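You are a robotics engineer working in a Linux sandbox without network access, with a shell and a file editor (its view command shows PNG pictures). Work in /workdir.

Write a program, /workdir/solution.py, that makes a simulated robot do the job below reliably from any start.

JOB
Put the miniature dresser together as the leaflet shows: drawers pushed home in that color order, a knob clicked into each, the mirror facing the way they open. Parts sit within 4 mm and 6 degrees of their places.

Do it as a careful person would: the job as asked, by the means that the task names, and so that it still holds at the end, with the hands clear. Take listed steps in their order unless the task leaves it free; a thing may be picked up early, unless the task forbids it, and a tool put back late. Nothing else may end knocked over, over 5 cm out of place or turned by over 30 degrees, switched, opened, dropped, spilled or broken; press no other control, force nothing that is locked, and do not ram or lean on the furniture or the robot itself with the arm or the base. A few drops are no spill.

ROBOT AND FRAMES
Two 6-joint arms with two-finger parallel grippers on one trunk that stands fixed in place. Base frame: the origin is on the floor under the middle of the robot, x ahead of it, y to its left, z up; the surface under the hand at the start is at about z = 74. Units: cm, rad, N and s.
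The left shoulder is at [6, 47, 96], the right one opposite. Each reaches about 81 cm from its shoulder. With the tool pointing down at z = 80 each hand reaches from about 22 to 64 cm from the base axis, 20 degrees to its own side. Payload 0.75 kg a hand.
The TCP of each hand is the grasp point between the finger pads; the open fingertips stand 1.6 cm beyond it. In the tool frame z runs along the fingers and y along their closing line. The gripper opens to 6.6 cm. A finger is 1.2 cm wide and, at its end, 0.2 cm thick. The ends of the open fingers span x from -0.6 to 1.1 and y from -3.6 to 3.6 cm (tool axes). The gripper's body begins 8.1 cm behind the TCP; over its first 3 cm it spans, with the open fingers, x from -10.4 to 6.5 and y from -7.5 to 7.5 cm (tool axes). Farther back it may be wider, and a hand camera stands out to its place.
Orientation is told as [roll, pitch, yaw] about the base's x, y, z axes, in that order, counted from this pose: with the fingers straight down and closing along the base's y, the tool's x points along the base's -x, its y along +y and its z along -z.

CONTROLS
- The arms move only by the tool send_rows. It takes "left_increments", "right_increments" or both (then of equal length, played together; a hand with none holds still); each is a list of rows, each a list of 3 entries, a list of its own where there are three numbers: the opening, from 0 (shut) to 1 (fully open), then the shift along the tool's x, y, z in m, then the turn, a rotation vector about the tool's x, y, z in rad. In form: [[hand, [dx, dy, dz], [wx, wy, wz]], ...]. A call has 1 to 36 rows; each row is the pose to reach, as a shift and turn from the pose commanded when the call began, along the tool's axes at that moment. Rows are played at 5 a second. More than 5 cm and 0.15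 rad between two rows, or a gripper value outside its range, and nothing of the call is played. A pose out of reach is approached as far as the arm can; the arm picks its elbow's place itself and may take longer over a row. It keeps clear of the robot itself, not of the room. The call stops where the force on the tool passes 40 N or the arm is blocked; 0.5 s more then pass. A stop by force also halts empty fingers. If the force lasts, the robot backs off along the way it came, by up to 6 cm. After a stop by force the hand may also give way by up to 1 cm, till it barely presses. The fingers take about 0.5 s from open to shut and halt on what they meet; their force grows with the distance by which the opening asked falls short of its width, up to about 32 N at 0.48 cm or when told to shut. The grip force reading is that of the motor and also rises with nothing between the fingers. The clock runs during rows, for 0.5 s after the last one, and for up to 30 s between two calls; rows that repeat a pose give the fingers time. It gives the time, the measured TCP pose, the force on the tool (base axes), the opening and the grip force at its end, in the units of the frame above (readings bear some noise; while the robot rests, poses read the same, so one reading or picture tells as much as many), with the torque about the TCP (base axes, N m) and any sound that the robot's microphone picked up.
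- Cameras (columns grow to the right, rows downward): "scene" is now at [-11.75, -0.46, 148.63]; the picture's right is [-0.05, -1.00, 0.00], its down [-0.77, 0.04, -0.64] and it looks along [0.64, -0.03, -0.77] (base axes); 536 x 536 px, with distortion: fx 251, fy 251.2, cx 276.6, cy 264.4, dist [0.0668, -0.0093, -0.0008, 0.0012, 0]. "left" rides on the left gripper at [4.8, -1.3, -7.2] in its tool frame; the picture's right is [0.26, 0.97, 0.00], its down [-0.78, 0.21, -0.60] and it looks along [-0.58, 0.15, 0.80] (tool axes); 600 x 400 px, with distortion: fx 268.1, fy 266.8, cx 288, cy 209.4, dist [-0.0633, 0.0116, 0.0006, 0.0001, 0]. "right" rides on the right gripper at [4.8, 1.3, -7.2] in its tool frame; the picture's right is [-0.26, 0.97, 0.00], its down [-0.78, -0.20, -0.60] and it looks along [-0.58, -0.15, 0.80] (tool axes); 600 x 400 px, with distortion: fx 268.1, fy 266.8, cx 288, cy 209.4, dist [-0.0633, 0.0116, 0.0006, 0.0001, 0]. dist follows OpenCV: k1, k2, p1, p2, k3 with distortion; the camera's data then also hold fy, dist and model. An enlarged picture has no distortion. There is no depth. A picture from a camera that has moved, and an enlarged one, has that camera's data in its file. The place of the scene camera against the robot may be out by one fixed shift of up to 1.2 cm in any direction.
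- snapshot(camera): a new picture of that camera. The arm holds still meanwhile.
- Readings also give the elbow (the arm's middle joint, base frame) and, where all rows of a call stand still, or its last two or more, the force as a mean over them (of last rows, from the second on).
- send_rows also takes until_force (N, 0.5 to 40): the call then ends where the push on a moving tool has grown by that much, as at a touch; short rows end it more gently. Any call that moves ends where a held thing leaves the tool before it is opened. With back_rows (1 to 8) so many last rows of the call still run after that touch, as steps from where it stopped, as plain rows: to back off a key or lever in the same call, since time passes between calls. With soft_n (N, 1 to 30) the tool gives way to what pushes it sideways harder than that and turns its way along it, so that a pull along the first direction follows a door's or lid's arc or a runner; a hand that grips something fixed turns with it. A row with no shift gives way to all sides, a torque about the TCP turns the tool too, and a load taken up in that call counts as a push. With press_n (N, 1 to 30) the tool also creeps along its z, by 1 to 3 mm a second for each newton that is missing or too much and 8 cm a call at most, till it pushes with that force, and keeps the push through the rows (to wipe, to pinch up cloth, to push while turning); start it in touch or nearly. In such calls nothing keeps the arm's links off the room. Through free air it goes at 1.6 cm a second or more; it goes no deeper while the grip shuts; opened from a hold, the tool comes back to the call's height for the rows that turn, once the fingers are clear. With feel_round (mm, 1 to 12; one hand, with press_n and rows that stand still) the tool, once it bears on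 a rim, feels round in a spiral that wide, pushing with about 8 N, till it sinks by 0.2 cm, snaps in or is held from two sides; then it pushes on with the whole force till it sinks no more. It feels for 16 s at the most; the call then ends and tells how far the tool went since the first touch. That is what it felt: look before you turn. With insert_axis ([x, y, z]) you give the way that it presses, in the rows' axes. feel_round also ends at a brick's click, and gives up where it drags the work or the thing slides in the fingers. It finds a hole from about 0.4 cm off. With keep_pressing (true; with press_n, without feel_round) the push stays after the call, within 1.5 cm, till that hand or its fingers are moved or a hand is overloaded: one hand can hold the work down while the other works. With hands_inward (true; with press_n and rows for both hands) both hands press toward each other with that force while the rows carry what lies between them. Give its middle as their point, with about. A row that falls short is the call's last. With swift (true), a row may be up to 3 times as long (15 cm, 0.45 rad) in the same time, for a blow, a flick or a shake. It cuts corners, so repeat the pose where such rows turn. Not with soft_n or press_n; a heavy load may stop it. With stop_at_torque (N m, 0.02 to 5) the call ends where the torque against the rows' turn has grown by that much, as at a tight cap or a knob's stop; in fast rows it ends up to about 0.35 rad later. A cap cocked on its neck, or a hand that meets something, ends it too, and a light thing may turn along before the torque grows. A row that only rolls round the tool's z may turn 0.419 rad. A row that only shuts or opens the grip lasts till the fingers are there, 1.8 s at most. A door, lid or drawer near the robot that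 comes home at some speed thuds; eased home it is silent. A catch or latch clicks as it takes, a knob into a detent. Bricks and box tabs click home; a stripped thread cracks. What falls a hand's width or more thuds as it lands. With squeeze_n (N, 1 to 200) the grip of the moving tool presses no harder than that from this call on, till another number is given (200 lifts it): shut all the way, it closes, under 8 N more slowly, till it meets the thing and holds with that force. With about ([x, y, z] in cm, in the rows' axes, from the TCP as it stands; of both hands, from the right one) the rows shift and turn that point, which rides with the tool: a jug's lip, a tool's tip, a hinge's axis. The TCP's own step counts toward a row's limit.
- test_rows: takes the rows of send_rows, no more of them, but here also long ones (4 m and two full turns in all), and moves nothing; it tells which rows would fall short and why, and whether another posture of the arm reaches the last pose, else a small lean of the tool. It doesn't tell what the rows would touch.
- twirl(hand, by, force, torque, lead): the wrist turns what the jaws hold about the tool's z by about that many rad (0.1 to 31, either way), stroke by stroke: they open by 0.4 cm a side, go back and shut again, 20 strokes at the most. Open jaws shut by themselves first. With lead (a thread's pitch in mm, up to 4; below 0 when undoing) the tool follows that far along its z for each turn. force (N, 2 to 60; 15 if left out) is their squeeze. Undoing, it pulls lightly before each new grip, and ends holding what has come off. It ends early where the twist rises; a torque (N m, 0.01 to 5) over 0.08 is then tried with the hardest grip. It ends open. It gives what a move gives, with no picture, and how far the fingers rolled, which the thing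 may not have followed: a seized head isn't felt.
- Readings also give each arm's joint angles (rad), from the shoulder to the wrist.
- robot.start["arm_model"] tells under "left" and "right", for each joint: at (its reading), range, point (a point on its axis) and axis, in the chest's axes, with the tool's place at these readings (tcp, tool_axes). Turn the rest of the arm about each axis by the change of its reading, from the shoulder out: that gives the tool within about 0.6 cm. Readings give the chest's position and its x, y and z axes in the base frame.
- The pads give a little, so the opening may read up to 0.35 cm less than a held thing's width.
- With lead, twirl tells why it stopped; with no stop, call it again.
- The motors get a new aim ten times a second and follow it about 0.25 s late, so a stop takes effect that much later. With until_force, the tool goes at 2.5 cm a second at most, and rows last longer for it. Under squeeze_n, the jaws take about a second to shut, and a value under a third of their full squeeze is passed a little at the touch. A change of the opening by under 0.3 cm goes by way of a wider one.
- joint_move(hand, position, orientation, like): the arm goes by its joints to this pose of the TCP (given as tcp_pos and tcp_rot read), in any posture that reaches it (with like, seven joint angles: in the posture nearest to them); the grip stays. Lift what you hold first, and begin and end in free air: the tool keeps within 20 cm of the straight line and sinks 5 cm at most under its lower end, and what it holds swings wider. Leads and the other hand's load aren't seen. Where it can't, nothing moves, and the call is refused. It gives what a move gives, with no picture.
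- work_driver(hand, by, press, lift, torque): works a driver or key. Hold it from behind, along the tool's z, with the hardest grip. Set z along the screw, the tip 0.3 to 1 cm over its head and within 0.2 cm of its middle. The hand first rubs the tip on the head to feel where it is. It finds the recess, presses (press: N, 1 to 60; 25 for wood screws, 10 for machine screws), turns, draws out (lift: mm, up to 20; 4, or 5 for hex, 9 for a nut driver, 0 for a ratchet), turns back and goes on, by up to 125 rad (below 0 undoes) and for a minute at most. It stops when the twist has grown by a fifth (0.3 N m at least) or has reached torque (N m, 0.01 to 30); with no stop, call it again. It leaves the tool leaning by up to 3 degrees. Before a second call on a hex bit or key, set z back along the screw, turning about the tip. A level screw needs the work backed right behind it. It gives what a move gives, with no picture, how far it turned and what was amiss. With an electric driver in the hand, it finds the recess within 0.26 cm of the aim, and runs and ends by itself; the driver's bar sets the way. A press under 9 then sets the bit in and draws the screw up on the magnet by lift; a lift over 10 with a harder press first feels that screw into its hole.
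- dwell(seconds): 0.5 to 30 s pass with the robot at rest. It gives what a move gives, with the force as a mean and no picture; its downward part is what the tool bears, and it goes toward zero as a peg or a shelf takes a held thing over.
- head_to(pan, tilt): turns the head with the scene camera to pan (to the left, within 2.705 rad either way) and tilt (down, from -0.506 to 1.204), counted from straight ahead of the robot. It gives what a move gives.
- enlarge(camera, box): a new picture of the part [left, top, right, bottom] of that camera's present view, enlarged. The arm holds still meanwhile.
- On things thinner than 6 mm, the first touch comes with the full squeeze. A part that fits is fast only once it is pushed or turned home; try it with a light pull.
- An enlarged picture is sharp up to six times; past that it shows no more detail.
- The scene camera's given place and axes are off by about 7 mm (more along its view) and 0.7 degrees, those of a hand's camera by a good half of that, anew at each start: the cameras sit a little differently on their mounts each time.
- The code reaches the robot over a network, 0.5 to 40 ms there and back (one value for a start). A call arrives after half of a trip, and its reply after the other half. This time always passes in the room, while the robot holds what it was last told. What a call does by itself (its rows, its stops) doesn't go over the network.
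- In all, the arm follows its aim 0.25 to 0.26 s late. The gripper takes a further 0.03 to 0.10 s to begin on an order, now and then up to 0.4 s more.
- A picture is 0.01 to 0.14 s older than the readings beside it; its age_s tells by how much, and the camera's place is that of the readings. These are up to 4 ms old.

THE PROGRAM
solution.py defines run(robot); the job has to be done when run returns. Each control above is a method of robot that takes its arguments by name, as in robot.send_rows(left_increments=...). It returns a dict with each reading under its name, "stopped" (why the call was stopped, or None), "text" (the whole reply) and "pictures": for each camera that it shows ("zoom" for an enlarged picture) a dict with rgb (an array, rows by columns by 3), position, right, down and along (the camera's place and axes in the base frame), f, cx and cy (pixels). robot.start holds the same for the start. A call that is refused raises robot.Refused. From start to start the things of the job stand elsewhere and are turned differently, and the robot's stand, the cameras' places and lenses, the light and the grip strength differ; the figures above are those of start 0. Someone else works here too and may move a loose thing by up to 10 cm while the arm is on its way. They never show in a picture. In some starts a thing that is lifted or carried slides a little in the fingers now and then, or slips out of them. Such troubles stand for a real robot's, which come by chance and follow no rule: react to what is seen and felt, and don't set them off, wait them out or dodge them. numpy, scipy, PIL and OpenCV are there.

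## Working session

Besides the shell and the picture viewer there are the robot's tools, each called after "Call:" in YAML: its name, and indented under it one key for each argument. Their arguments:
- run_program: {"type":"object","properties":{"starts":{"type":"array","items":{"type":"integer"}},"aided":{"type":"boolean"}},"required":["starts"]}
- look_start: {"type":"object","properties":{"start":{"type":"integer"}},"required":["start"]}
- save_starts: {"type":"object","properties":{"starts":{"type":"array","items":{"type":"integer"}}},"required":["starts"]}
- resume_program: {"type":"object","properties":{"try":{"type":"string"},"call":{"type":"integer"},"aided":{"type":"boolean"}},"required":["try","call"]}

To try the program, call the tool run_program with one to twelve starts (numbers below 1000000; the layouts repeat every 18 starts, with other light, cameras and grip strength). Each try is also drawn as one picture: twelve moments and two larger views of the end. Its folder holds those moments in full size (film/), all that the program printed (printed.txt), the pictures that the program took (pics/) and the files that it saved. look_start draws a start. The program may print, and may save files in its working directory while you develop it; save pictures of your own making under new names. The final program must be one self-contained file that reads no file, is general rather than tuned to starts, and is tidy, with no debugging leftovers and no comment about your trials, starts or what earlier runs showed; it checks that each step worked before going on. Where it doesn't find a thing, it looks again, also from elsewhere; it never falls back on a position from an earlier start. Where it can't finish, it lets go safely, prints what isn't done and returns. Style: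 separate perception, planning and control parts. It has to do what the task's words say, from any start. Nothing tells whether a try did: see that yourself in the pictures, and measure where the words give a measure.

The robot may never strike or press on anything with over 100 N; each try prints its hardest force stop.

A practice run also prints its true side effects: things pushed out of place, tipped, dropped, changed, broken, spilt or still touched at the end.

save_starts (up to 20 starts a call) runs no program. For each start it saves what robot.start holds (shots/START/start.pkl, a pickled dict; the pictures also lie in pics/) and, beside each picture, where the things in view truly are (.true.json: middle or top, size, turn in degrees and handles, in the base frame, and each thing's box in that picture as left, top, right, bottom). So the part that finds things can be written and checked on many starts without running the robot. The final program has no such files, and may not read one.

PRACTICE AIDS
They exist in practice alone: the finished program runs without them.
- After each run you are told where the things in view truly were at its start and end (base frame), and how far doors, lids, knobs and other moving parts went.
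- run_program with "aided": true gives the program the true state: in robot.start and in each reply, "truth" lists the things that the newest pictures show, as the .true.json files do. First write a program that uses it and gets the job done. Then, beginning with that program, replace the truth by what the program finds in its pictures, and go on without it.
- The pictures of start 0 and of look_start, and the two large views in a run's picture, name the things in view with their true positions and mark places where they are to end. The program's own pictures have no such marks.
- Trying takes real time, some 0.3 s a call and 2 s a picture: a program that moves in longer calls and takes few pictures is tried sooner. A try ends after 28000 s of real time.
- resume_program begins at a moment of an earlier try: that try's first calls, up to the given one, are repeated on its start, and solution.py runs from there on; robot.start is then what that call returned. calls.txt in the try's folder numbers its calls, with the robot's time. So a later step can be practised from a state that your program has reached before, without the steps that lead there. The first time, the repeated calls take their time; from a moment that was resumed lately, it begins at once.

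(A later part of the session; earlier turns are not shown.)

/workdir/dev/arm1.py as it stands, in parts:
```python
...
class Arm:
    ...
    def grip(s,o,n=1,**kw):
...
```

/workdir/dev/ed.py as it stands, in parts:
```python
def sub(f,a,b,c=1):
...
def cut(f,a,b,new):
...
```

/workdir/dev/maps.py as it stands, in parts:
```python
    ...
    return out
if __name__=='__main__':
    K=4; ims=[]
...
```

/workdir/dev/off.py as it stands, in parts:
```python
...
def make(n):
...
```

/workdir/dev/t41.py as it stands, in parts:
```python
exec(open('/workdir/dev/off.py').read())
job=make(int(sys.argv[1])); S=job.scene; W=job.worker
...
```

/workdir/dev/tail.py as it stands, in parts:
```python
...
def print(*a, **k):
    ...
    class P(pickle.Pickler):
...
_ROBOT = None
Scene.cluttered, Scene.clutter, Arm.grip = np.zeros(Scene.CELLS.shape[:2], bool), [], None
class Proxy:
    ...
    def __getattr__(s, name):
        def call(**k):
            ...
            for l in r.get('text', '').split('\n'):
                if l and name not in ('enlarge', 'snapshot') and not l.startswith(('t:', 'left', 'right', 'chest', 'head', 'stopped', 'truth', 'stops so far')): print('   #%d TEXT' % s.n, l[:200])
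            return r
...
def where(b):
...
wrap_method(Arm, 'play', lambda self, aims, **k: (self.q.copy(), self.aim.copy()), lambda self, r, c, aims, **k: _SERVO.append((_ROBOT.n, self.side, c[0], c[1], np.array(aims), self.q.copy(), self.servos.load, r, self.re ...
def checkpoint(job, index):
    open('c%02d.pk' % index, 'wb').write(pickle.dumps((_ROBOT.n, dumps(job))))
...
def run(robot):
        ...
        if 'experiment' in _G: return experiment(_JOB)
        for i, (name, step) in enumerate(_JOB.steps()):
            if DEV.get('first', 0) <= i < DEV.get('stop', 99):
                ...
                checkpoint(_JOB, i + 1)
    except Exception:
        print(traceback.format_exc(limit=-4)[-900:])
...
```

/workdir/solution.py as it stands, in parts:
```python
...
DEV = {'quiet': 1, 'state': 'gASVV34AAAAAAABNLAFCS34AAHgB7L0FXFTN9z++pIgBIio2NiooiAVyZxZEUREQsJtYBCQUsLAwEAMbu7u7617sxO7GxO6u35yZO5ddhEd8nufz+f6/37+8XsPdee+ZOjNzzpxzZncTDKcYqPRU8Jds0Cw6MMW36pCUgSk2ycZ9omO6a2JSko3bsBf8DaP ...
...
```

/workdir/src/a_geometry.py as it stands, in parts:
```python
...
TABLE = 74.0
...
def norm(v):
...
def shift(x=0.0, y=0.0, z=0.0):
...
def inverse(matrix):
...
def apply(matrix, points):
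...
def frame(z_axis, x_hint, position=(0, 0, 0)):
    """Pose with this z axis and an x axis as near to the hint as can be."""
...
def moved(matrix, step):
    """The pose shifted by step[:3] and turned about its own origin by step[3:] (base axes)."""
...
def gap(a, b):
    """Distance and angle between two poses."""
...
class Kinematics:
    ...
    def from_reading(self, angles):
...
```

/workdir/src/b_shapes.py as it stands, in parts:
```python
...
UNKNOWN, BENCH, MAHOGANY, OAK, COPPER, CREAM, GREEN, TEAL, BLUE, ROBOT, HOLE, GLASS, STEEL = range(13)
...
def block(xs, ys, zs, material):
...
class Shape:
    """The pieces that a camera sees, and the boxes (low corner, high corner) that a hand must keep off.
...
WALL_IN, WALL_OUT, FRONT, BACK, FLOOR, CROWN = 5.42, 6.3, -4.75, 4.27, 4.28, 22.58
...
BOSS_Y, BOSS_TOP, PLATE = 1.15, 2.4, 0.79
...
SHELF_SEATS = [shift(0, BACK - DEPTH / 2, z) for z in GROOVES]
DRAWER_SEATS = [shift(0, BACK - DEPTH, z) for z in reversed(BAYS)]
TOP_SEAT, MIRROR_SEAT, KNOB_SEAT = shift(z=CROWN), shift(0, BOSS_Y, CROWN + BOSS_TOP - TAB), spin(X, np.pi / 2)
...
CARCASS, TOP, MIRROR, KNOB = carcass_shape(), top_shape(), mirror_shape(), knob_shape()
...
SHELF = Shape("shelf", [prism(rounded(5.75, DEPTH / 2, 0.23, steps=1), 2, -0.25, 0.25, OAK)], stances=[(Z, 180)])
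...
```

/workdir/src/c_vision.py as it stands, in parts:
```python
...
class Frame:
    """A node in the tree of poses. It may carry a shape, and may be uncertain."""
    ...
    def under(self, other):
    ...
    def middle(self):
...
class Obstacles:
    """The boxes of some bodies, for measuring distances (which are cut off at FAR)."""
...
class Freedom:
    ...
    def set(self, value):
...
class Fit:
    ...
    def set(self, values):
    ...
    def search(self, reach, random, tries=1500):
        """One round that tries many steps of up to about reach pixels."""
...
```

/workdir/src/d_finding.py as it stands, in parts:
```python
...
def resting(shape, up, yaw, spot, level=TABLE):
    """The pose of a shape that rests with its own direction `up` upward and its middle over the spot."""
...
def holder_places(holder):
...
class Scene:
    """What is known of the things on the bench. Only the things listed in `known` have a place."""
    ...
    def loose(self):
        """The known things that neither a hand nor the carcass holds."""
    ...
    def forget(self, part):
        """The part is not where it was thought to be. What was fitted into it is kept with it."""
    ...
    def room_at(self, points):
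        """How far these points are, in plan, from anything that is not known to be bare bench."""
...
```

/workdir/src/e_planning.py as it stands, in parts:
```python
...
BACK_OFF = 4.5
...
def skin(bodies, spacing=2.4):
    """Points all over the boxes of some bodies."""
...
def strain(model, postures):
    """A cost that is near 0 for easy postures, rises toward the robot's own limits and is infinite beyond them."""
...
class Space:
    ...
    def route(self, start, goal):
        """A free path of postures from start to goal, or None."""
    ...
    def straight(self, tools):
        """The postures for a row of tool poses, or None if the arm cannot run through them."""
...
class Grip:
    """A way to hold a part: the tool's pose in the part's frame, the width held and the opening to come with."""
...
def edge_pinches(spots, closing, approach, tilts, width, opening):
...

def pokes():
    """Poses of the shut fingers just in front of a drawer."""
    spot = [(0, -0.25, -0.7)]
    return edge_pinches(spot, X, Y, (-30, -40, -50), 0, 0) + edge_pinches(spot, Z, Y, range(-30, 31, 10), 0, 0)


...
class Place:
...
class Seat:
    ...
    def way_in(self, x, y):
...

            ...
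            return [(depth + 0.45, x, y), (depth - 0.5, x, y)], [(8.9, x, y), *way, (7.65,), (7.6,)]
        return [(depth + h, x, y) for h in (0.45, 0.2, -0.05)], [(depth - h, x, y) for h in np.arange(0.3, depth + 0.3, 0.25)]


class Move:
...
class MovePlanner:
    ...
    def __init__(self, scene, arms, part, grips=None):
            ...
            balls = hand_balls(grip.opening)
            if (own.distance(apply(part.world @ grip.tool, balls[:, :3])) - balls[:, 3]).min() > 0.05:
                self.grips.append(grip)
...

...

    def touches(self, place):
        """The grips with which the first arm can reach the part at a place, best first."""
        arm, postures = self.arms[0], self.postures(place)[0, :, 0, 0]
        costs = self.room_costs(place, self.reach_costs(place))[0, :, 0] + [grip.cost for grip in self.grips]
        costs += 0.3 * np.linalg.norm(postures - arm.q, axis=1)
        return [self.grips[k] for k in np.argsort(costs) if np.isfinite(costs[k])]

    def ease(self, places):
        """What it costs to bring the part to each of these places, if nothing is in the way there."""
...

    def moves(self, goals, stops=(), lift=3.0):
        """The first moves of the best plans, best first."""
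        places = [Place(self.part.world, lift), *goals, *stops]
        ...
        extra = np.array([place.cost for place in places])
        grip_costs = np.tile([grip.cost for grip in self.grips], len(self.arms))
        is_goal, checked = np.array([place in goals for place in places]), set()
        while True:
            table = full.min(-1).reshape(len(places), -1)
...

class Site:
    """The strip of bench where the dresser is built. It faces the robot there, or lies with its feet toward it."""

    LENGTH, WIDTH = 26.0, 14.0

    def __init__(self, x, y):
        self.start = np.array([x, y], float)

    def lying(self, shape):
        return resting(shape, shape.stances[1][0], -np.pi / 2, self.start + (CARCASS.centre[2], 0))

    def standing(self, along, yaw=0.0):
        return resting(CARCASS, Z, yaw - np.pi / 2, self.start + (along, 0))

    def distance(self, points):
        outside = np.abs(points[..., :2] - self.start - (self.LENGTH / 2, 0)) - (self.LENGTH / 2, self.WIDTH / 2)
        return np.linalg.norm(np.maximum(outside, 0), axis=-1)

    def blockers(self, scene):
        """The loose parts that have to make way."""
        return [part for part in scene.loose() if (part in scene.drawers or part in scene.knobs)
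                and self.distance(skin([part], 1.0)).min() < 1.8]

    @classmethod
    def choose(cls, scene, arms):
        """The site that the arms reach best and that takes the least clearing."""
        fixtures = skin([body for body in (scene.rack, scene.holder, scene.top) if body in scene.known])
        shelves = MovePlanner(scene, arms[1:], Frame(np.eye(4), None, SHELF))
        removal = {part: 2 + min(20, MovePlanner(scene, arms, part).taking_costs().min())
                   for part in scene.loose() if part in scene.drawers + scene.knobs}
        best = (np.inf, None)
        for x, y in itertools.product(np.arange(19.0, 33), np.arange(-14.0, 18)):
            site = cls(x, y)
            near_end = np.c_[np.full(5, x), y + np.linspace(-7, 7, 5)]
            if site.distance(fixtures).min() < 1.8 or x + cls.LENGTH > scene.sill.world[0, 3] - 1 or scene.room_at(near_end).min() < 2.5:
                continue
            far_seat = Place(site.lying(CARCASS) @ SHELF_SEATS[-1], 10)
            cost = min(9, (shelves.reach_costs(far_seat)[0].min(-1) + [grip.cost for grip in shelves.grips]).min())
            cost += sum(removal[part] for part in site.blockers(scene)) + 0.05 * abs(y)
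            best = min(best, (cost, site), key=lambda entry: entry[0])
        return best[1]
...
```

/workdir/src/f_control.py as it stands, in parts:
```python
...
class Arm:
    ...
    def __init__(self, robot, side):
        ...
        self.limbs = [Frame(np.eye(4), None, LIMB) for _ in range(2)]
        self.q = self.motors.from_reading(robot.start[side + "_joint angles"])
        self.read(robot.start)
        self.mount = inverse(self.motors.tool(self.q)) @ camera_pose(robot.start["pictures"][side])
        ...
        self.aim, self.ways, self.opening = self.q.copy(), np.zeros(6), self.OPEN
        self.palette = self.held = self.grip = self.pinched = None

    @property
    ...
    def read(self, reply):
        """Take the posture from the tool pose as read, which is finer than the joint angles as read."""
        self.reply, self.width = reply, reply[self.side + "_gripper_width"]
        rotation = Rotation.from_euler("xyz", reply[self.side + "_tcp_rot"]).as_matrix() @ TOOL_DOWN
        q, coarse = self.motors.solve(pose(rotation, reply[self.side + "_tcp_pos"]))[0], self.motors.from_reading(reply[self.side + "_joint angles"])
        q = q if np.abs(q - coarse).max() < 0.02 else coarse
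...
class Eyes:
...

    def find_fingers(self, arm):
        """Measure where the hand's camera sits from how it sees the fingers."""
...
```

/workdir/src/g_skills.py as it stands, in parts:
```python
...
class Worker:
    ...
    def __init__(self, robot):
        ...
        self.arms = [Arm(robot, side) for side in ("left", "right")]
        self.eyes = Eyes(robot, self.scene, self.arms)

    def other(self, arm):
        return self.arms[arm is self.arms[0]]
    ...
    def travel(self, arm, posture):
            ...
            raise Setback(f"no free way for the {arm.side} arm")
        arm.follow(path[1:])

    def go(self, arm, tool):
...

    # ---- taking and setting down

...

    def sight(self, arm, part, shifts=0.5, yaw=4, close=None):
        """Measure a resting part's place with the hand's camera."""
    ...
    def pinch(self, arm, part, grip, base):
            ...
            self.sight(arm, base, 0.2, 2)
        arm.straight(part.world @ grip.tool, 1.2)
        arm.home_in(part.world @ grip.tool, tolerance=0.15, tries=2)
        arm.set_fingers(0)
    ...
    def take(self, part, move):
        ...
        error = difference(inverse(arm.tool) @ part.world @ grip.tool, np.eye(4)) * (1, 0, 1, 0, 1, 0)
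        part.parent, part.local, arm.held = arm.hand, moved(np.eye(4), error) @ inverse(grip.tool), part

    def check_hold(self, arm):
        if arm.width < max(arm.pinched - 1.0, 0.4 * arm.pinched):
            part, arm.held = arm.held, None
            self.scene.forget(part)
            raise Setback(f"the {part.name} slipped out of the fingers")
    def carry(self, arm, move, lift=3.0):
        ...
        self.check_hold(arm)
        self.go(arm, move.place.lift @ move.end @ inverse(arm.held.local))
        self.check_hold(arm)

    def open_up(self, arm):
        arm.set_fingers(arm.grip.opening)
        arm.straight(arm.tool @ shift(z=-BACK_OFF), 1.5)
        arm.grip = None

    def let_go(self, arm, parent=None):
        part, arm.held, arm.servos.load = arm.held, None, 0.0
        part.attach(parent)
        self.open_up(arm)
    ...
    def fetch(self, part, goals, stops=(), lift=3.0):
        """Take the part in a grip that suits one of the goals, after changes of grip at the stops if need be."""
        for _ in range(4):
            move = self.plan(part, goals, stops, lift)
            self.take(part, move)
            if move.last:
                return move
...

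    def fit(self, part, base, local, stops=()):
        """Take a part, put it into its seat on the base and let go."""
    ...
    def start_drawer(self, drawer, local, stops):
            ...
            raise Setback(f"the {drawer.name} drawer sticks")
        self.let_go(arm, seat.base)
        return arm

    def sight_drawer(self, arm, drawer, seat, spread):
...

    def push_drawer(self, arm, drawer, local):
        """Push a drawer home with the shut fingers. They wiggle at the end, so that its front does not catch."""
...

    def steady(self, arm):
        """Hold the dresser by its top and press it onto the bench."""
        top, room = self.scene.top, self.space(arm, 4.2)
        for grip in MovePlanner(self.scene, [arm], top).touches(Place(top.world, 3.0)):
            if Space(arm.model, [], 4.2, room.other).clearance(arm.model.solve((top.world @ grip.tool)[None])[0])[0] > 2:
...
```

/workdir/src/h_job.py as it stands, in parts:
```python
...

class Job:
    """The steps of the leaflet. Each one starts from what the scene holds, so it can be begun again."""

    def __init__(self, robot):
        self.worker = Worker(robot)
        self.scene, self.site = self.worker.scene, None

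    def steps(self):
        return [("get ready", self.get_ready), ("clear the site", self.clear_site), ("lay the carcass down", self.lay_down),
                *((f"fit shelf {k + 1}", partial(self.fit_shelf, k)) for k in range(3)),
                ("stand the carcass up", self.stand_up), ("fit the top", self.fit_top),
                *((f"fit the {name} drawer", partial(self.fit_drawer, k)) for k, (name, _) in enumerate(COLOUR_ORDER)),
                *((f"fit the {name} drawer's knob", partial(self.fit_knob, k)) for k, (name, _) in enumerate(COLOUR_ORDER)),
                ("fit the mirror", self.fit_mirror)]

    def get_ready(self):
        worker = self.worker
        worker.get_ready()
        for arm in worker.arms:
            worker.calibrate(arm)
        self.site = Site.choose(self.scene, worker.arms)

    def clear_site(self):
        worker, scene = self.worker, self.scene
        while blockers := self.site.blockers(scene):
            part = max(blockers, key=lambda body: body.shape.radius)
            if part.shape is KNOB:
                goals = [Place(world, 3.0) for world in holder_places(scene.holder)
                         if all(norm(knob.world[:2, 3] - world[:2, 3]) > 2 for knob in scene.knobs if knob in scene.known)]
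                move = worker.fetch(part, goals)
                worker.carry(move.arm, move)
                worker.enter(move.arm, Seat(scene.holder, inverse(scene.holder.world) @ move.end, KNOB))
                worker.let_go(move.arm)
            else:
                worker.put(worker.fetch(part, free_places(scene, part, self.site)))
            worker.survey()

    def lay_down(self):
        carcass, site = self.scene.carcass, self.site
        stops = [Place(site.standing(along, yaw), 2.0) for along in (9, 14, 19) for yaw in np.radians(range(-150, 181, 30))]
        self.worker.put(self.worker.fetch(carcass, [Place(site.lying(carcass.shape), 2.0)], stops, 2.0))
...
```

View /workdir/v/a.png

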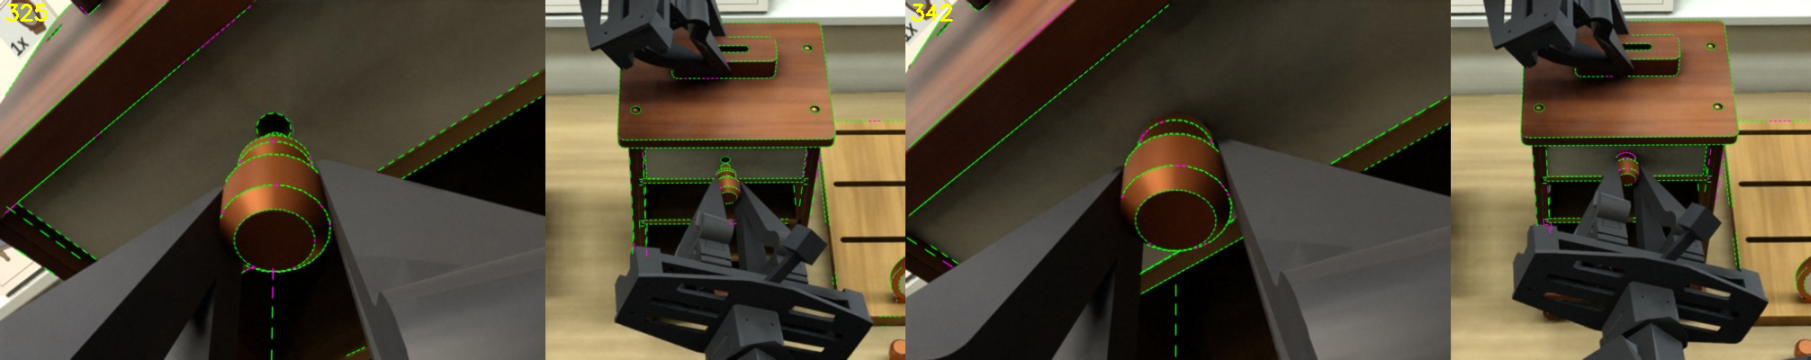

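```bash
cd /workdir && cp -r src src_v7 && cat > /tmp/e1.py <<'EOF'
exec(open('/workdir/dev/ed.py').read())
# ---------- planning
sub('e',"[(depth - h, x, y) for h in np.arange(0.3, depth + 0.3, 0.25)]","[(h, x, y) for h in np.linspace(depth - 0.25, self.inside - 0.35, 4)]")
sub('e','''    spot = [(0, -0.25, -0.7)]
    return edge_pinches(spot, X, Y, (-30, -40, -50), 0, 0) + edge_pinches(spot, Z, Y, range(-30, 31, 10), 0, 0)''','''    pokes = []
    for x in (0, -2.4, 2.4):
        spot = [(x, -0.25, -0.7)]
        for poke in edge_pinches(spot, X, Y, (-30, -40, -50), 0, 0) + edge_pinches(spot, Z, Y, range(-30, 31, 10), 0, 0):
            poke.cost += abs(x)
            pokes.append(poke)
    return pokes''')
sub('e','''            if (own.distance(apply(part.world @ grip.tool, balls[:, :3])) - balls[:, 3]).min() > 0.05:''',
'''            if part is arms[0].held or (own.distance(apply(part.world @ grip.tool, balls[:, :3])) - balls[:, 3]).min() > 0.05:''')
cut('e','    def ease(self, places):','    def moves(self','''    def onward(self, places, last):
        """The moves of a part that is held already, best first."""
        costs = np.array([self.room_costs(place, self.reach_costs(place))[0, 0] + place.cost for place in places]).ravel()
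        for k in np.argsort(costs)[:np.isfinite(costs).sum()]:
            place, twin = divmod(k, len(self.twins))
            yield Move(self.arms[0], self.grips[0], self.part.world, places[place], self.twins[twin], last)

''')
sub('e','''    def moves(self, goals, stops=(), lift=3.0):
        """The first moves of the best plans, best first."""''','''    def moves(self, goals, stops, lift, setbacks):
        """The first moves of the best plans, best first. After setbacks other grips get their chance."""''')
sub('e','''        grip_costs = np.tile([grip.cost for grip in self.grips], len(self.arms))
''','''        grip_costs = np.tile([grip.cost for grip in self.grips], len(self.arms))
        grip_costs += setbacks * np.random.default_rng(setbacks).random(len(grip_costs))
''')
cut('e','class Site:',None,'''class Site:
    """The strip of bench, up to the sill, where the dresser is built.

    The carcass first lies there with its feet toward the robot. Then it stands facing the robot, far
    enough from the chassis for a hand to reach the lowest drawer.
    """

    WIDTH, LYING_LENGTH, STAND_X = 14.0, 24.0, 45.5
    DRESSER = Shape("dresser", [block((-7.5, 7.5), (-6, 6.5), (0, CROWN + PLATE), UNKNOWN)])

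    def __init__(self, x, y):
        self.x, self.y = x, y

    def lying(self):
        return resting(CARCASS, CARCASS.stances[1][0], -np.pi / 2, (self.x + CARCASS.centre[2], self.y))

    def standing(self, x=STAND_X, yaw=0.0):
        return resting(CARCASS, Z, yaw - np.pi / 2, (x, self.y))

    def distance(self, points, length=60.0):
        outside = np.abs(points[..., :2] - (self.x + length / 2, self.y)) - (length / 2, self.WIDTH / 2)
        return np.linalg.norm(np.maximum(outside, 0), axis=-1)

    def covers(self, part, length=60.0):
        return self.distance(skin([part], 1.0), length).min() < 1.8

    def blockers(self, scene, arms):
        """The loose parts that lie on the site, or that could not be taken once the dresser stands there."""
        def hemmed_in(part):
            planner = MovePlanner(scene, arms, part)
            planner.others = [body for body in planner.others if not body.under(scene.carcass)]
            without = planner.taking_costs().min()
            planner.others.append(Frame(self.standing(), None, self.DRESSER))
            return planner.taking_costs().min() > without + 3

        return [part for part in scene.loose() if part in scene.drawers + scene.knobs and (self.covers(part) or hemmed_in(part))]

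    @classmethod
    def choose(cls, scene, arms):
        """The site that the arms reach best and that takes the least clearing."""
        fixtures = skin([body for body in (scene.rack, scene.holder, scene.top) if body in scene.known])
        shelves = MovePlanner(scene, arms[1:], Frame(np.eye(4), None, SHELF))
        removal = {part: min(20, MovePlanner(scene, arms, part).taking_costs().min())
                   for part in scene.loose() if part in scene.drawers + scene.knobs}
        best = (np.inf, None)
        for x, y in itertools.product(np.arange(19.0, 33), np.arange(-14.0, 18)):
            site = cls(x, y)
            near_end = np.c_[np.full(5, x), y + np.linspace(-7, 7, 5)]
            if site.distance(fixtures).min() < 1.8 or x + cls.LYING_LENGTH > scene.sill.world[0, 3] - 3 or scene.room_at(near_end).min() < 2.5:
                continue
            far_seat = Place(site.lying() @ SHELF_SEATS[-1], 10)
            cost = min(9, (shelves.reach_costs(far_seat)[0].min(-1) + [grip.cost for grip in shelves.grips]).min()) + 0.05 * abs(y)
            cost += sum(2 + removal[part] * site.covers(part, cls.LYING_LENGTH) for part in removal if site.covers(part))
            best = min(best, (cost, site), key=lambda entry: entry[0])
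        return best[1]


def free_places(scene, part, site=None, count=60):
    """Places on the bare bench, and off the site if one is given, where a part can rest; a knob on its side."""
    shape, random = part.shape, np.random.default_rng(0)
    others = [body for body in scene.known if not body.under(part) and body is not scene.bench]
    tall = Obstacles([Frame(site.standing(), None, site.DRESSER)] if site else [])
    others, points, places = Obstacles(others), apply(inverse(part.world), skin([part])), []
    for x, y in scene.CELLS[::2, ::2][scene.room_at(scene.CELLS[::2, ::2]) > 2.5]:
        for yaw in random.uniform(-np.pi, np.pi) + np.arange(4) * np.pi / 2:
            world = resting(shape, shape.stances[2 * (shape is KNOB)][0], yaw, (x, y))
            there = apply(world, points)
            if (site is None or site.distance(there).min() > 2.5) and scene.room_at(there).min() > 1.4 and tall.distance(there).min() > 7:
                room = others.distance(there).min()
                if room > 2:
                    places.append(Place(world, 3.0, 3 * math.exp(-room / 2.5) + 0.03 * norm(world[:3, 3] - part.middle)))
    return sorted(places, key=lambda place: place.cost)[:count]


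def holder_seats(scene):
    """The empty holes of the holder."""
    taken = [knob.world[:2, 3] for knob in scene.knobs if knob in scene.loose()]
    return [Place(world, 3.0) for world in holder_places(scene.holder)
            if scene.holder in scene.known and all(norm(spot - world[:2, 3]) > 2 for spot in taken)]
''')
# ---------- control
sub('f','''        self.palette = self.held = self.grip = self.pinched = None
''','''        self.palette = self.held = self.grip = self.pinched = self.origin = self.refuge = None
''')
sub('f','''        self.q = self.motors.from_reading(robot.start[side + "_joint angles"])
''','''        self.q, self.snaps = self.motors.from_reading(robot.start[side + "_joint angles"]), 0
''')
sub('f','''        self.reply, self.width = reply, reply[self.side + "_gripper_width"]
''','''        self.reply, self.width = reply, reply[self.side + "_gripper_width"]
        self.snaps += any(word in str(reply.get("heard")) for word in ("snap", "click"))
''')
sub('f','''    def find_fingers(self, arm):''','''    def search_by_hand(self, arm, parts):
        if fit := self.look(arm):
            self.scene.search(fit.views[0], self.robot_bodies, parts, unusual=True)

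    def find_fingers(self, arm):''')
cut('g','    # ---- taking and setting down','    def sight(self','''    def seek(self, parts):
        """Make sure that the place of one of these parts is known; if need be, look from over each end of the bench."""
        def found():
            return [part for part in parts if part in self.scene.known]

        if not found():
            self.survey()
        far = self.scene.sill.world[0, 3] - 4
        for arm, x, y in itertools.product(self.arms, (far, far - 22), (4, 20, 36)):
            if found():
                break
            self.park(self.other(arm))
            target = np.array([x, -arm.model.sign * y, TABLE])
            for posture in viewpoints(self.space(arm), arm.mount, target, (22, 28))[:1]:
                self.travel(arm, posture)
                self.eyes.search_by_hand(arm, parts)
        if not found():
            raise Setback(f"the {parts[0].name} is not to be found")
        return found()

    def recover(self):
        """After a setback: come clear of the work, keep hold of a light part, and look at everything anew."""
        for arm in self.arms:
            with suppress(Setback):
                if arm.held:
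                    self.check_hold(arm)
            if arm.held is self.scene.carcass:
                arm.straight(shift(z=TABLE - apply(arm.held.world, CARCASS.hull)[:, 2].min()) @ arm.tool, 0.8, free=False)
                self.let_go(arm)
            elif arm.grip and not arm.held:
                self.open_up(arm)
            elif arm.refuge is not None:
                arm.straight(arm.refuge, 0.8, free=False)
            arm.refuge = None
            arm.synchronise()
        self.survey()

    def leave_off(self):
        """Put back what the hands hold, and bring them clear."""
        for arm in self.arms:
            if part := arm.held:
                self.put(self.plan(part, [Place(arm.origin, 3.0)] if part.shape in (SHELF, MIRROR) else free_places(self.scene, part)))
            self.park(arm)

    # ---- taking and setting down

    def plan(self, part, goals, stops=(), lift=3.0):
        """The best move for which the arm has room on the way."""
        holding = [arm for arm in self.arms if arm.held is part]
        if holding:
            planner = MovePlanner(self.scene, holding, part, [Grip(inverse(part.local), holding[0].width, holding[0].grip.opening, 0)])
            moves = itertools.chain(planner.onward(goals, True), planner.onward(stops, False))
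        else:
            moves = MovePlanner(self.scene, self.arms, part).moves(goals, stops, lift, self.setbacks)
        for move in itertools.islice(moves, 40):
            arm, tool = move.arm, move.start @ move.grip.tool
            space = self.space(arm, move.grip.width, part, tool, [self.scene.bench] * (part is self.scene.carcass))
            if part is self.scene.carcass:
                way = swing(space, part.shape.hull, move.grip, move.start, move.end)
            else:
                ends = arm.model.solve(np.array([shift(z=lift) @ tool, move.place.lift @ move.end @ move.grip.tool]))[0]
                way = space.route(*ends)
            if way is not None:
                return move
        raise Setback(f"no way to move the {part.name}")

''')
sub('g','''        self.eyes = Eyes(robot, self.scene, self.arms)
''','''        self.eyes = Eyes(robot, self.scene, self.arms)
        self.setbacks = 0
''')
sub('g','''        arm.follow(path[1:])
''','''        arm.refuge = None
        arm.follow(path[1:])
''')
sub('g','''        arm.straight(part.world @ grip.tool, 1.2)
''','''        arm.refuge = arm.tool
        arm.straight(part.world @ grip.tool, 1.2)
''')
sub('g','''        part.parent, part.local, arm.held = arm.hand, moved(np.eye(4), error) @ inverse(grip.tool), part
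''','''        arm.held, arm.origin, arm.refuge = part, part.world, shift(z=3) @ arm.tool
        part.parent, part.local = arm.hand, moved(np.eye(4), error) @ inverse(grip.tool)
''')
sub('g','''            part, arm.held = arm.held, None
            self.scene.forget(part)''','''            part, arm.held, arm.servos.load = arm.held, None, 0.0
            self.scene.forget(part)''')
sub('g','''        self.go(arm, move.place.lift @ move.end @ inverse(arm.held.local))
''','''        self.go(arm, move.place.lift @ move.end @ inverse(arm.held.local))
        arm.refuge = arm.tool
''')
sub('g','''        arm.straight(arm.tool @ shift(z=-BACK_OFF), 1.5)
        arm.grip = None
''','''        arm.grip, arm.refuge = None, arm.tool @ shift(z=-BACK_OFF)
        arm.straight(arm.refuge, 1.5)
''')
sub('g','''            self.take(part, move)
            if move.last:''','''            if move.arm.held is not part:
                self.take(part, move)
            if move.last:''')
sub('g','''        for _ in range(4):
            move = self.plan(part, goals, stops, lift)''','''        for _ in range(4):
            self.seek([part])
            move = self.plan(part, goals, stops, lift)''')
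sub('g','''    def fit(self, part, base, local, stops=()):''','''    def put_aside(self, part, site):
        """Bring a drawer to a free place off the site, or a knob into the holder."""
        places = free_places(self.scene, part, site)
        holes = holder_seats(self.scene) if part.shape is KNOB else []
        move = self.fetch(part, holes or places, places if holes else ())
        if holes:
            self.carry(move.arm, move)
            self.enter(move.arm, Seat(self.scene.holder, inverse(self.scene.holder.world) @ move.end, KNOB))
            self.let_go(move.arm)
        else:
            self.put(move)

    def fit(self, part, base, local, stops=()):''')
open('/workdir/src/g_skills.py','a').write('''
    def click_in(self, knob, drawer, stops):
        """Press a knob into a drawer till it snaps, while the other hand holds the dresser."""
        arm, seat = self.bring(knob, drawer, KNOB_SEAT, stops)
        helper, snaps = self.other(arm), arm.snaps
        self.steady(helper)
        self.enter(arm, seat)
        for height in np.arange(-0.3, -2.0, -0.3):
            if arm.snaps > snaps or self.guide(arm, seat, [(height + 0.15,), (height,)]):
                break
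        self.guide(arm, seat, [(0,)])
        if arm.snaps == snaps:
            raise Setback(f"the knob does not click into the {drawer.name} drawer")
        self.let_go(arm, drawer).local = seat.frame.local
        self.open_up(helper)
        return arm
''')
cut('h','class Job:',None,'''class Job:
    """The steps of the leaflet. The scene tells which of them are done, so each can be begun again after a setback."""

    MOST_SETBACKS = 6

    def __init__(self, robot):
        self.robot, self.worker = robot, Worker(robot)
        self.scene, self.site, self.pushed = self.worker.scene, None, set()

    def steps(self):
        """For each step: its name, whether it is done, and what does it."""
        scene, carcass = self.scene, self.scene.carcass
        shelved, topped = [shelf.under(carcass) for shelf in scene.shelves], scene.top.under(carcass)
        steps = [("get ready", self.site is not None, self.get_ready),
                 ("lay the carcass down", all(shelved) or self.carcass_at(Site.lying, 2.5), self.lay_down)]
        steps += [(f"fit shelf {k + 1}", done, partial(self.fit_shelf, k)) for k, done in enumerate(shelved)]
        steps += [("stand the carcass up", topped or self.carcass_at(Site.standing, 3.0), self.stand_up), ("fit the top", topped, self.fit_top)]
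        for drawer, local in zip(scene.drawers, DRAWER_SEATS):
            steps.append((f"fit the {drawer.name} drawer", drawer in self.pushed, partial(self.fit_drawer, drawer, local)))
        for drawer in scene.drawers:
            steps.append((f"fit the {drawer.name} drawer's knob", any(knob.under(drawer) for knob in scene.knobs), partial(self.fit_knob, drawer)))
        return steps + [("fit the mirror", scene.mirror.under(carcass), self.fit_mirror)]

    def carcass_at(self, place, reach):
        if self.site is None or self.scene.carcass not in self.scene.loose():
            return False
        distance, angle = gap(self.scene.carcass.world, place(self.site))
        return distance < reach and angle < 0.3

    def get_ready(self):
        worker = self.worker
        worker.get_ready()
        if self.scene.rack not in self.scene.known:
            raise Setback("the rack of parts is not to be found")
        for arm in worker.arms:
            worker.calibrate(arm)
        worker.seek([self.scene.carcass])
        self.site = Site.choose(self.scene, worker.arms)
        if self.site is None:
            raise Setback("there is no room on the bench")

    def clear_site(self):
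        """Move what is in the way and can be taken now."""
        worker, scene = self.worker, self.scene
        for _ in range(8):
            blockers = [part for part in self.site.blockers(scene, worker.arms)
                        if np.isfinite(MovePlanner(scene, worker.arms, part).taking_costs().min())]
            blockers = [arm.held for arm in worker.arms if arm.held in scene.drawers + scene.knobs] or blockers
            if not blockers:
                return
            worker.put_aside(max(blockers, key=lambda part: part.shape.radius), self.site)
            worker.survey()

    def move_carcass(self, goals):
        self.clear_site()
        site = self.site
        stops = [Place(site.standing(site.x + along, yaw), 2.0) for along in (9, 14, 19) for yaw in np.radians(range(-150, 181, 30))]
        self.worker.put(self.worker.fetch(self.scene.carcass, goals, stops, 2.0))

    def lay_down(self):
        self.move_carcass([Place(self.site.lying(), 2.0)])

    def stand_up(self):
        site = self.site
        self.move_carcass([Place(site.standing(site.STAND_X + x, yaw), 2.0, abs(x) + 6 * abs(yaw)) for x in (0, -1, 1) for yaw in (0, -0.17, 0.17)])

    def fit_shelf(self, index):
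        self.worker.fit(self.scene.shelves[index], self.scene.carcass, SHELF_SEATS[index])

    def fit_top(self):
        scene = self.scene
        self.worker.fit(scene.top, scene.carcass, TOP_SEAT, free_places(scene, scene.top))

    def fit_drawer(self, drawer, local):
        worker = self.worker
        if not drawer.under(self.scene.carcass):
            worker.start_drawer(drawer, local, free_places(self.scene, drawer))
        worker.push_drawer(drawer, local)
        self.pushed.add(drawer)

    def fit_knob(self, drawer):
        worker, scene = self.worker, self.scene
        knobs = [arm.held for arm in worker.arms if arm.held] or worker.seek([knob for knob in scene.knobs if not knob.under(scene.carcass)])
        knob = min(knobs, key=lambda knob: MovePlanner(scene, worker.arms, knob).taking_costs().min())
        worker.click_in(knob, drawer, free_places(scene, knob))

    def fit_mirror(self):
        self.worker.fit(self.scene.mirror, self.scene.carcass, MIRROR_SEAT)

    def attempt(self, name, step):
        """Do one step, or else count a setback."""
        worker = self.worker
        try:
            if worker.setbacks and self.site is not None:
                worker.recover()
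            if self.next_step()[0] == name:
                step()
                worker.survey()
                worker.setbacks = 0
        except (Setback, self.robot.Refused) as setback:
            worker.setbacks += 1
            print(f"{name}: {setback}")

    def next_step(self):
        return next(((name, step) for name, done, step in self.steps() if not done), (None, None))

    def run(self):
        for _ in range(90):
            name, step = self.next_step()
            if name is None or self.worker.setbacks > self.MOST_SETBACKS:
                break
            self.attempt(name, step)
        left = [name for name, done, _ in self.steps() if not done]
        if left:
            with suppress(Setback, self.robot.Refused):
                self.worker.recover()
            with suppress(Setback, self.robot.Refused):
                self.worker.leave_off()
        print("Not done: " + "; ".join(left) if left else "The dresser is together.")


def run(robot):
    Job(robot).run()
''')
cut('g','    def push_drawer(','    def steady(','''    def push_drawer(self, drawer, local):
        """Push a drawer home with the shut fingers. They wiggle at the end, so that its front does not catch."""
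        seat = Seat(self.scene.carcass, local, drawer.shape)
        height = seat.offset(drawer)[2]
        pokes = MovePlanner(self.scene, self.arms, drawer, drawer_pokes()).touches(Place(seat.pose(0), height + 2.5, 0, seat.out))
        for arm, poke in pokes[self.setbacks:][:1]:
            self.park(self.other(arm))
            arm.opening = 0.0
            self.go(arm, seat.pose(height + 2.5) @ poke.tool)
            height, arm.refuge = self.sight_drawer(arm, drawer, seat, 0.5), arm.tool
            for wiggle in (0.1, 0.25, 0.35):
                way = [seat.pose(h, 0, -0.12 * max(h - 2.5, 0)) for h in np.arange(height + 1.0, 1.3, -0.5)]
                way += [seat.pose(h, wiggle * (1, 1, -1, -1)[k % 4]) for k, h in enumerate(np.arange(1.3, -0.45, -0.1))] + [seat.pose(-0.45)]
                arm.straight(way[0] @ poke.tool)
                arm.through(np.array(way) @ poke.tool, free=False)
                arm.straight(seat.pose(3.0) @ poke.tool, 1.0, free=False)
                drawer.local = local @ shift(y=-0.3)
                height = self.sight_drawer(arm, drawer, seat, 0.4)
                if height < 0.25:
                    drawer.local = local
                    return
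        raise Setback(f"the {drawer.name} drawer does not go home")

''')
sub('g','for grip in MovePlanner(self.scene, [arm], top).touches(','for _, grip in MovePlanner(self.scene, [arm], top).touches(')
sub('g','''        self.let_go(arm, seat.base)
        return arm
''','''        self.let_go(arm, seat.base)
''')
sub('g','''        self.open_up(helper)
        return arm
''','''        self.open_up(helper)
''')
sub('e','def pokes():','def drawer_pokes():')
cut('e','    def touches(self, place):','    def onward(','''    def touches(self, place):
        """The arms and grips with which the part can be reached at a place, best first."""
        costs = self.room_costs(place, self.reach_costs(place))[..., 0] + [grip.cost for grip in self.grips]
        costs += 0.3 * np.linalg.norm(self.postures(place)[:, :, 0, 0] - [[arm.q] for arm in self.arms], axis=-1)
        order = np.argsort(costs, axis=None)[:np.isfinite(costs).sum()]
        return [(self.arms[a], self.grips[g]) for a, g in zip(*np.unravel_index(order, costs.shape))]

''')
# ---------- dev tail
cut('t','''        for i, (name, step) in enumerate(_JOB.steps()):''','''    except Exception:''','''        attempt = Job.attempt
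        def logged(job, name, step):
            i = [n for n, _, _ in job.steps()].index(name)
            if i >= DEV.get('stop', 99) or time.time() - t0 > DEV.get('limit', 4200): raise KeyboardInterrupt
            if not job.worker.setbacks: checkpoint(job, i)
            else: checkpoint(job, 50 + len(_FAILS)); _FAILS.append(i)
            print('== %d %s  #%d t=%.0f real=%.0f%s' % (i, name, _ROBOT.n, _ROBOT.t, time.time() - t0, ' c%d' % (49 + len(_FAILS)) if job.worker.setbacks else ''))
            attempt(job, name, step)
        Job.attempt = logged
        _JOB.run()
    except KeyboardInterrupt:
        pass
''')
sub('t','def checkpoint(job, index):','_FAILS = []\ndef checkpoint(job, index):')
sub('t',"Scene.cluttered, Scene.clutter, Arm.grip = np.zeros(Scene.CELLS.shape[:2], bool), [], None","")
sub('t',"'stopped', 'truth', 'stops so far'))","'stopped', 'truth', 'stops so far'))")
EOF
python /tmp/e1.py && cat > dev/dry.py <<'EOF'
# dry run of the real Job on true layouts with a perfect robot and no cameras
exec(open('/workdir/dev/off.py').read())
LOG=[]
def play(self,aims,**k):
    rows,aims=self.rows(aims); self.q=aims[-1].copy(); self.aim=self.q.copy(); Arm.nrows+=len(rows)
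    bad=~np.isfinite(strain(self.model,np.array(aims)))
    if bad.any(): LOG.append('!strain(%s)'%sys._getframe(3).f_code.co_name)
    if self.opening>0 or self.grip is None: self.width=self.opening
    if self.held is not None and self.held.shape is KNOB and self.held.world[2,3]>79 and sys._getframe(4).f_code.co_name=='click_in': self.snaps+=1
    self.place_frames()
Arm.nrows=0; Arm.play=play; Servos.lag=lambda s,q,w:np.zeros(6); Servos.learn=lambda *a:None; Arm.synchronise=lambda s:None
def fingers(self,o,squeeze=200):
    self.opening=o; self.width=sys._getframe(1).f_locals['grip'].width if o==0 else o; self.place_frames()
Arm.set_fingers=fingers
Eyes.look=lambda *a,**k:True; Eyes.survey=lambda s:None; Eyes.search_by_hand=lambda *a:None
Worker.get_ready=lambda s:None; Worker.calibrate=lambda s,a:None
sd=Worker.sight_drawer
def sight_drawer(s,arm,d,seat,spread):
    if spread==.4: d.local=seat.frame.local
    return seat.offset(d)[2]
Worker.sight_drawer=sight_drawer
pl=Worker.plan
def plan(s,part,*a,**k):
    t=time.time(); m=pl(s,part,*a,**k); dt=time.time()-t
    LOG.append(part.name[:2]+m.arm.side[0].upper()+('' if m.last else '*')+('(%.0fs)'%dt if dt>8 else '')); return m
Worker.plan=plan
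def dry(n,prep=None):
    job=make(n); job.robot.Refused=KeyError; S=job.scene; LOG.clear(); t=time.time(); Arm.nrows=0
    for k in S.knobs:
        if k not in S.known: k.put(holder_places(S.holder)[S.knobs.index(k)]); S.known.append(k)
    if prep: prep(job)
    job.MOST_SETBACKS=1; job.run()
    print(n,'site',job.site.x,job.site.y,' '.join(LOG),'rows',Arm.nrows,'%.0fs'%(time.time()-t),flush=True)
    return job
if __name__=='__main__':
    for n in map(int,sys.argv[1:]): dry(n)
EOF
timeout 500 python dev/dry.py 1 2>&1 | tail -20
```

```text
The dresser is together.
1 site 24.0 -3.0 knR caR shR shR shR caR toR* toR crL* crL grL teL blL* blL knR knR(9s) knR knR miR rows 2573 63s
```

```bash
cd /workdir; export OMP_NUM_THREADS=1 OPENBLAS_NUM_THREADS=1; (timeout 570 python dev/dry.py 0 2 3 4 5 6 7 8 > /tmp/o1 2>&1 & timeout 570 python dev/dry.py 9 10 11 12 13 14 15 16 17 > /tmp/o2 2>&1; wait); cat /tmp/o1 /tmp/o2 | grep -v "is together" | cut -c1-260
```

```text
0 site 24.0 0.0 caR shR shR shR caR toR* toR crL grL teL* teL blL* blL knR knR(10s) knR knR miR rows 2316 56s
2 site 24.0 0.0 crL grR caR shR shR shR caL toR* toR crL grR teL* teR blL* blR knR knR(10s) knR knR miR rows 2550 73s
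3 site 28.0 0.0 crR teL caR shR shR shR caL toR crR grL teL* teL blL knR knR(10s) knR knR miR rows 2452 63s
4 site 24.0 2.0 crL knR knR caL* caL shR shR shR caL toR* toL crL grL teL blR knR knR(9s) knR knR miR rows 2589 68s
fit the top: no way to move the top
fit the top: no way to move the top
Not done: fit the top; fit the cream drawer; fit the green drawer; fit the teal drawer; fit the blue drawer; fit the cream drawer's knob; fit the green drawer's knob; fit the teal drawer's knob; fit the blue drawer's knob; fit the mirror
5 site 30.0 3.0 crL blL caL shR shR shR caL rows 718 13s
6 site 24.0 0.0 crL caL shR shR shR caR toR crL grL* grL teL* teL blL* blL knR knR(9s) knR knR miR rows 2491 59s
fit the blue drawer's knob: no way to move the knob
fit the blue drawer's knob: no way to move the knob
Not done: fit the blue drawer's knob; fit the mirror
7 site 24.0 0.0 crL teL caR shR shR shR caR toR* toR crL grL teL* teL blL knR knR(8s) knR rows 2254 57s
8 site 24.0 11.0 crL blL caL shR shR shR caL toR* toL crL grL teL* teL blR knR knL(9s) knL knL miL rows 2475 69s
fit the top: no way to move the top
fit the top: no way to move the top
Not done: fit the top; fit the cream drawer; fit the green drawer; fit the teal drawer; fit the blue drawer; fit the cream drawer's knob; fit the green drawer's knob; fit the teal drawer's knob; fit the blue drawer's knob; fit the mirror
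9 site 24.0 -3.0 knR caR shR shR shR caR rows 632 14s
fit the top: no way to move the top
fit the top: no way to move the top
Not done: fit the top; fit the cream drawer; fit the green drawer; fit the teal drawer; fit the blue drawer; fit the cream drawer's knob; fit the green drawer's knob; fit the teal drawer's knob; fit the blue drawer's knob; fit the mirror
10 site 28.0 2.0 crL blR knR caL shR shR shR caL rows 824 18s
fit the top: no way to move the top
fit the top: no way to move the top
Not done: fit the top; fit the cream drawer; fit the green drawer; fit the teal drawer; fit the blue drawer; fit the cream drawer's knob; fit the green drawer's knob; fit the teal drawer's knob; fit the blue drawer's knob; fit the mirror
11 site 28.0 2.0 caL* caL shR shR shR knR caL rows 717 13s
fit the top: no way to move the top
fit the top: no way to move the top
Not done: fit the top; fit the cream drawer; fit the green drawer; fit the teal drawer; fit the blue drawer; fit the cream drawer's knob; fit the green drawer's knob; fit the teal drawer's knob; fit the blue drawer's knob; fit the mirror
12 site 28.0 2.0 blL knR caL* caL shR shR shR caL rows 800 16s
fit the top: no way to move the top
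fit the top: no way to move the top
Not done: fit the top; fit the cream drawer; fit the green drawer; fit the teal drawer; fit the blue drawer; fit the cream drawer's knob; fit the green drawer's knob; fit the teal drawer's knob; fit the blue drawer's knob; fit the mirror
13 site 28.0 7.0 grL knR caL shR shR shR caL rows 711 14s
14 site 24.0 7.0 knR caL shR shR shR caL toR* toL crL grL teL blL knR knR knR knR miR rows 2324 51s
fit shelf 2: no way to move the shelf
fit shelf 2: no way to move the shelf
Not done: fit shelf 2; fit shelf 3; stand the carcass up; fit the top; fit the cream drawer; fit the green drawer; fit the teal drawer; fit the blue drawer; fit the cream drawer's knob; fit the green drawer's knob; fit the teal drawer's knob; fit the blue draw
15 site 28.0 15.0 crL teL caL* caL shR rows 444 10s
lay the carcass down: no way to move the cream
lay the carcass down: no way to move the cream
Not done: lay the carcass down; fit shelf 1; fit shelf 2; fit shelf 3; stand the carcass up; fit the top; fit the cream drawer; fit the green drawer; fit the teal drawer; fit the blue drawer; fit the cream drawer's knob; fit the green drawer's knob; fit the te
16 site 24.0 0.0  rows 0 6s
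fit the top: no way to move the top
fit the top: no way to move the top
Not done: fit the top; fit the cream drawer; fit the green drawer; fit the teal drawer; fit the blue drawer; fit the cream drawer's knob; fit the green drawer's knob; fit the teal drawer's knob; fit the blue drawer's knob; fit the mirror
17 site 28.0 5.0 blL knR caL shR shR shR caL rows 720 16s
```

```bash
cd /workdir && cat > dev/t43.py <<'EOF'
import sys; A=sys.argv[1:]; sys.argv=sys.argv[:1]
exec(open('/workdir/dev/dry.py').read())
def show(P,c): return ' '.join('%s%d%s:%.1f'%('LR'[a],np.degrees(np.arctan2(P.grips[g].tool[0,2],-P.grips[g].tool[2,2])),'+-'[int(P.grips[g].tool[1,1]<0)],c[a,g]) for a,g in zip(*np.nonzero(np.isfinite(c))))
for n in map(int,A):
    job=make(n); S=job.scene; W=job.worker; site=Site.choose(S,W.arms)
    for s,l in zip(S.shelves,SHELF_SEATS): s.parent,s.local=S.carcass,l
    S.carcass.put(site.standing()); P=MovePlanner(S,W.arms,S.top); pl=Seat(S.carcass,TOP_SEAT,TOP).place()
    print(n,where(S.top),'site',site.y,'rack',S.rack.middle[:2]); print('  take',show(P,P.taking_costs())); print('  goal',show(P,P.room_costs(pl,P.reach_costs(pl)).min(-1)))
    fp=free_places(S,S.top); print('  stops',len(fp),np.array([p.world[:2,3] for p in fp]).round(0)[::6].tolist())
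    c=np.array([P.room_costs(p,P.reach_costs(p)).min(-1) for p in fp]).reshape(-1,2,len(P.grips)); print('  at stops',show(P,c.min(0)) if len(c) else '')
EOF
python dev/t43.py 5 9 13 1
```

```text
5 top [ 48.5 -29.8  75.2] z[0. 0. 1.] x[ 1.   -0.09  0.  ] site 3.0 rack [ 42.88 -13.7 ]
  take R49+:0.5 R40-:0.7 R40+:0.7 R29-:1.0 R29+:1.0 R20-:0.6 R20+:0.6 R9-:0.3 R9+:0.3 R0-:0.3 R0+:0.2 R-9-:1.4
  goal L59-:0.1 L59+:0.1 L49-:0.2 L49+:0.2 L40-:0.2 L40+:0.2 L29-:0.3 L29+:0.4 L20-:1.5 R-40-:0.6 R-40+:0.5 R-49-:0.2 R-49+:0.2 R-59-:0.2 R-59+:0.2
  stops 0 []
  at stops 
9 top [ 49.9 -35.1  75.2] z[0. 0. 1.] x[1. 0. 0.] site -3.0 rack [ 42.88 -18.7 ]
  take R49+:1.6 R40-:1.3 R40+:1.4 R20-:0.9 R20+:0.8 R9-:0.6 R9+:0.3 R0-:1.1 R0+:0.2
  goal L59-:0.2 L59+:0.2 L49-:0.2 L49+:0.2 L40-:0.5 L40+:0.6 R-20+:1.5 R-29-:0.4 R-29+:0.3 R-40-:0.2 R-40+:0.2 R-49-:0.2 R-49+:0.2 R-59-:0.1 R-59+:0.1
  stops 0 []
  at stops 
13 top [ 54.6 -23.4  75.2] z[0. 0. 1.] x[1. 0. 0.] site 7.0 rack [47.88 -8.7 ]
  take R49+:0.5 R40-:0.8 R40+:0.8 R29-:0.6 R29+:0.6 R20-:0.3 R20+:0.3 R9-:0.3 R9+:0.3 R0-:0.5 R0+:0.5
  goal L59-:0.1 L59+:0.1 L49-:0.1 L49+:0.1 L40-:0.2 L40+:0.2 L29-:0.2 L29+:0.2 L20-:0.4 L20+:0.5 R-49-:0.6 R-49+:0.5 R-59-:0.3 R-59+:0.3
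  stops 0 []
  at stops 
1 top [ 49.4 -32.7  75.2] z[0. 0. 1.] x[ 1.   -0.03  0.  ] site -3.0 rack [ 42.88 -18.7 ]
  take R49+:0.9 R40-:1.0 R40+:1.0 R29-:1.6 R29+:1.5 R20-:0.8 R20+:0.7 R9-:0.4 R9+:0.3 R0-:0.5 R0+:0.2
  goal L59-:0.2 L59+:0.2 L49-:0.2 L49+:0.3 L40-:0.5 L40+:0.6 R-20+:1.5 R-29-:0.4 R-29+:0.3 R-40-:0.2 R-40+:0.2 R-49-:0.2 R-49+:0.2 R-59-:0.1 R-59+:0.1
  stops 2 [[48.0, -36.0]]
  at stops R59+:0.6 R49-:0.3 R49+:0.3 R40-:0.2 R40+:0.2 R29-:0.2 R29+:0.2 R20-:0.2 R20+:0.2 R9-:0.2 R9+:0.2 R0-:0.2 R0+:0.2 R-9-:0.2 R-9+:0.2 R-20-:0.2 R-20+:0.2 R-29-:0.2 R-29+:0.2 R-40-:0.3 R-40+:0.3 R-49-:0.5
```

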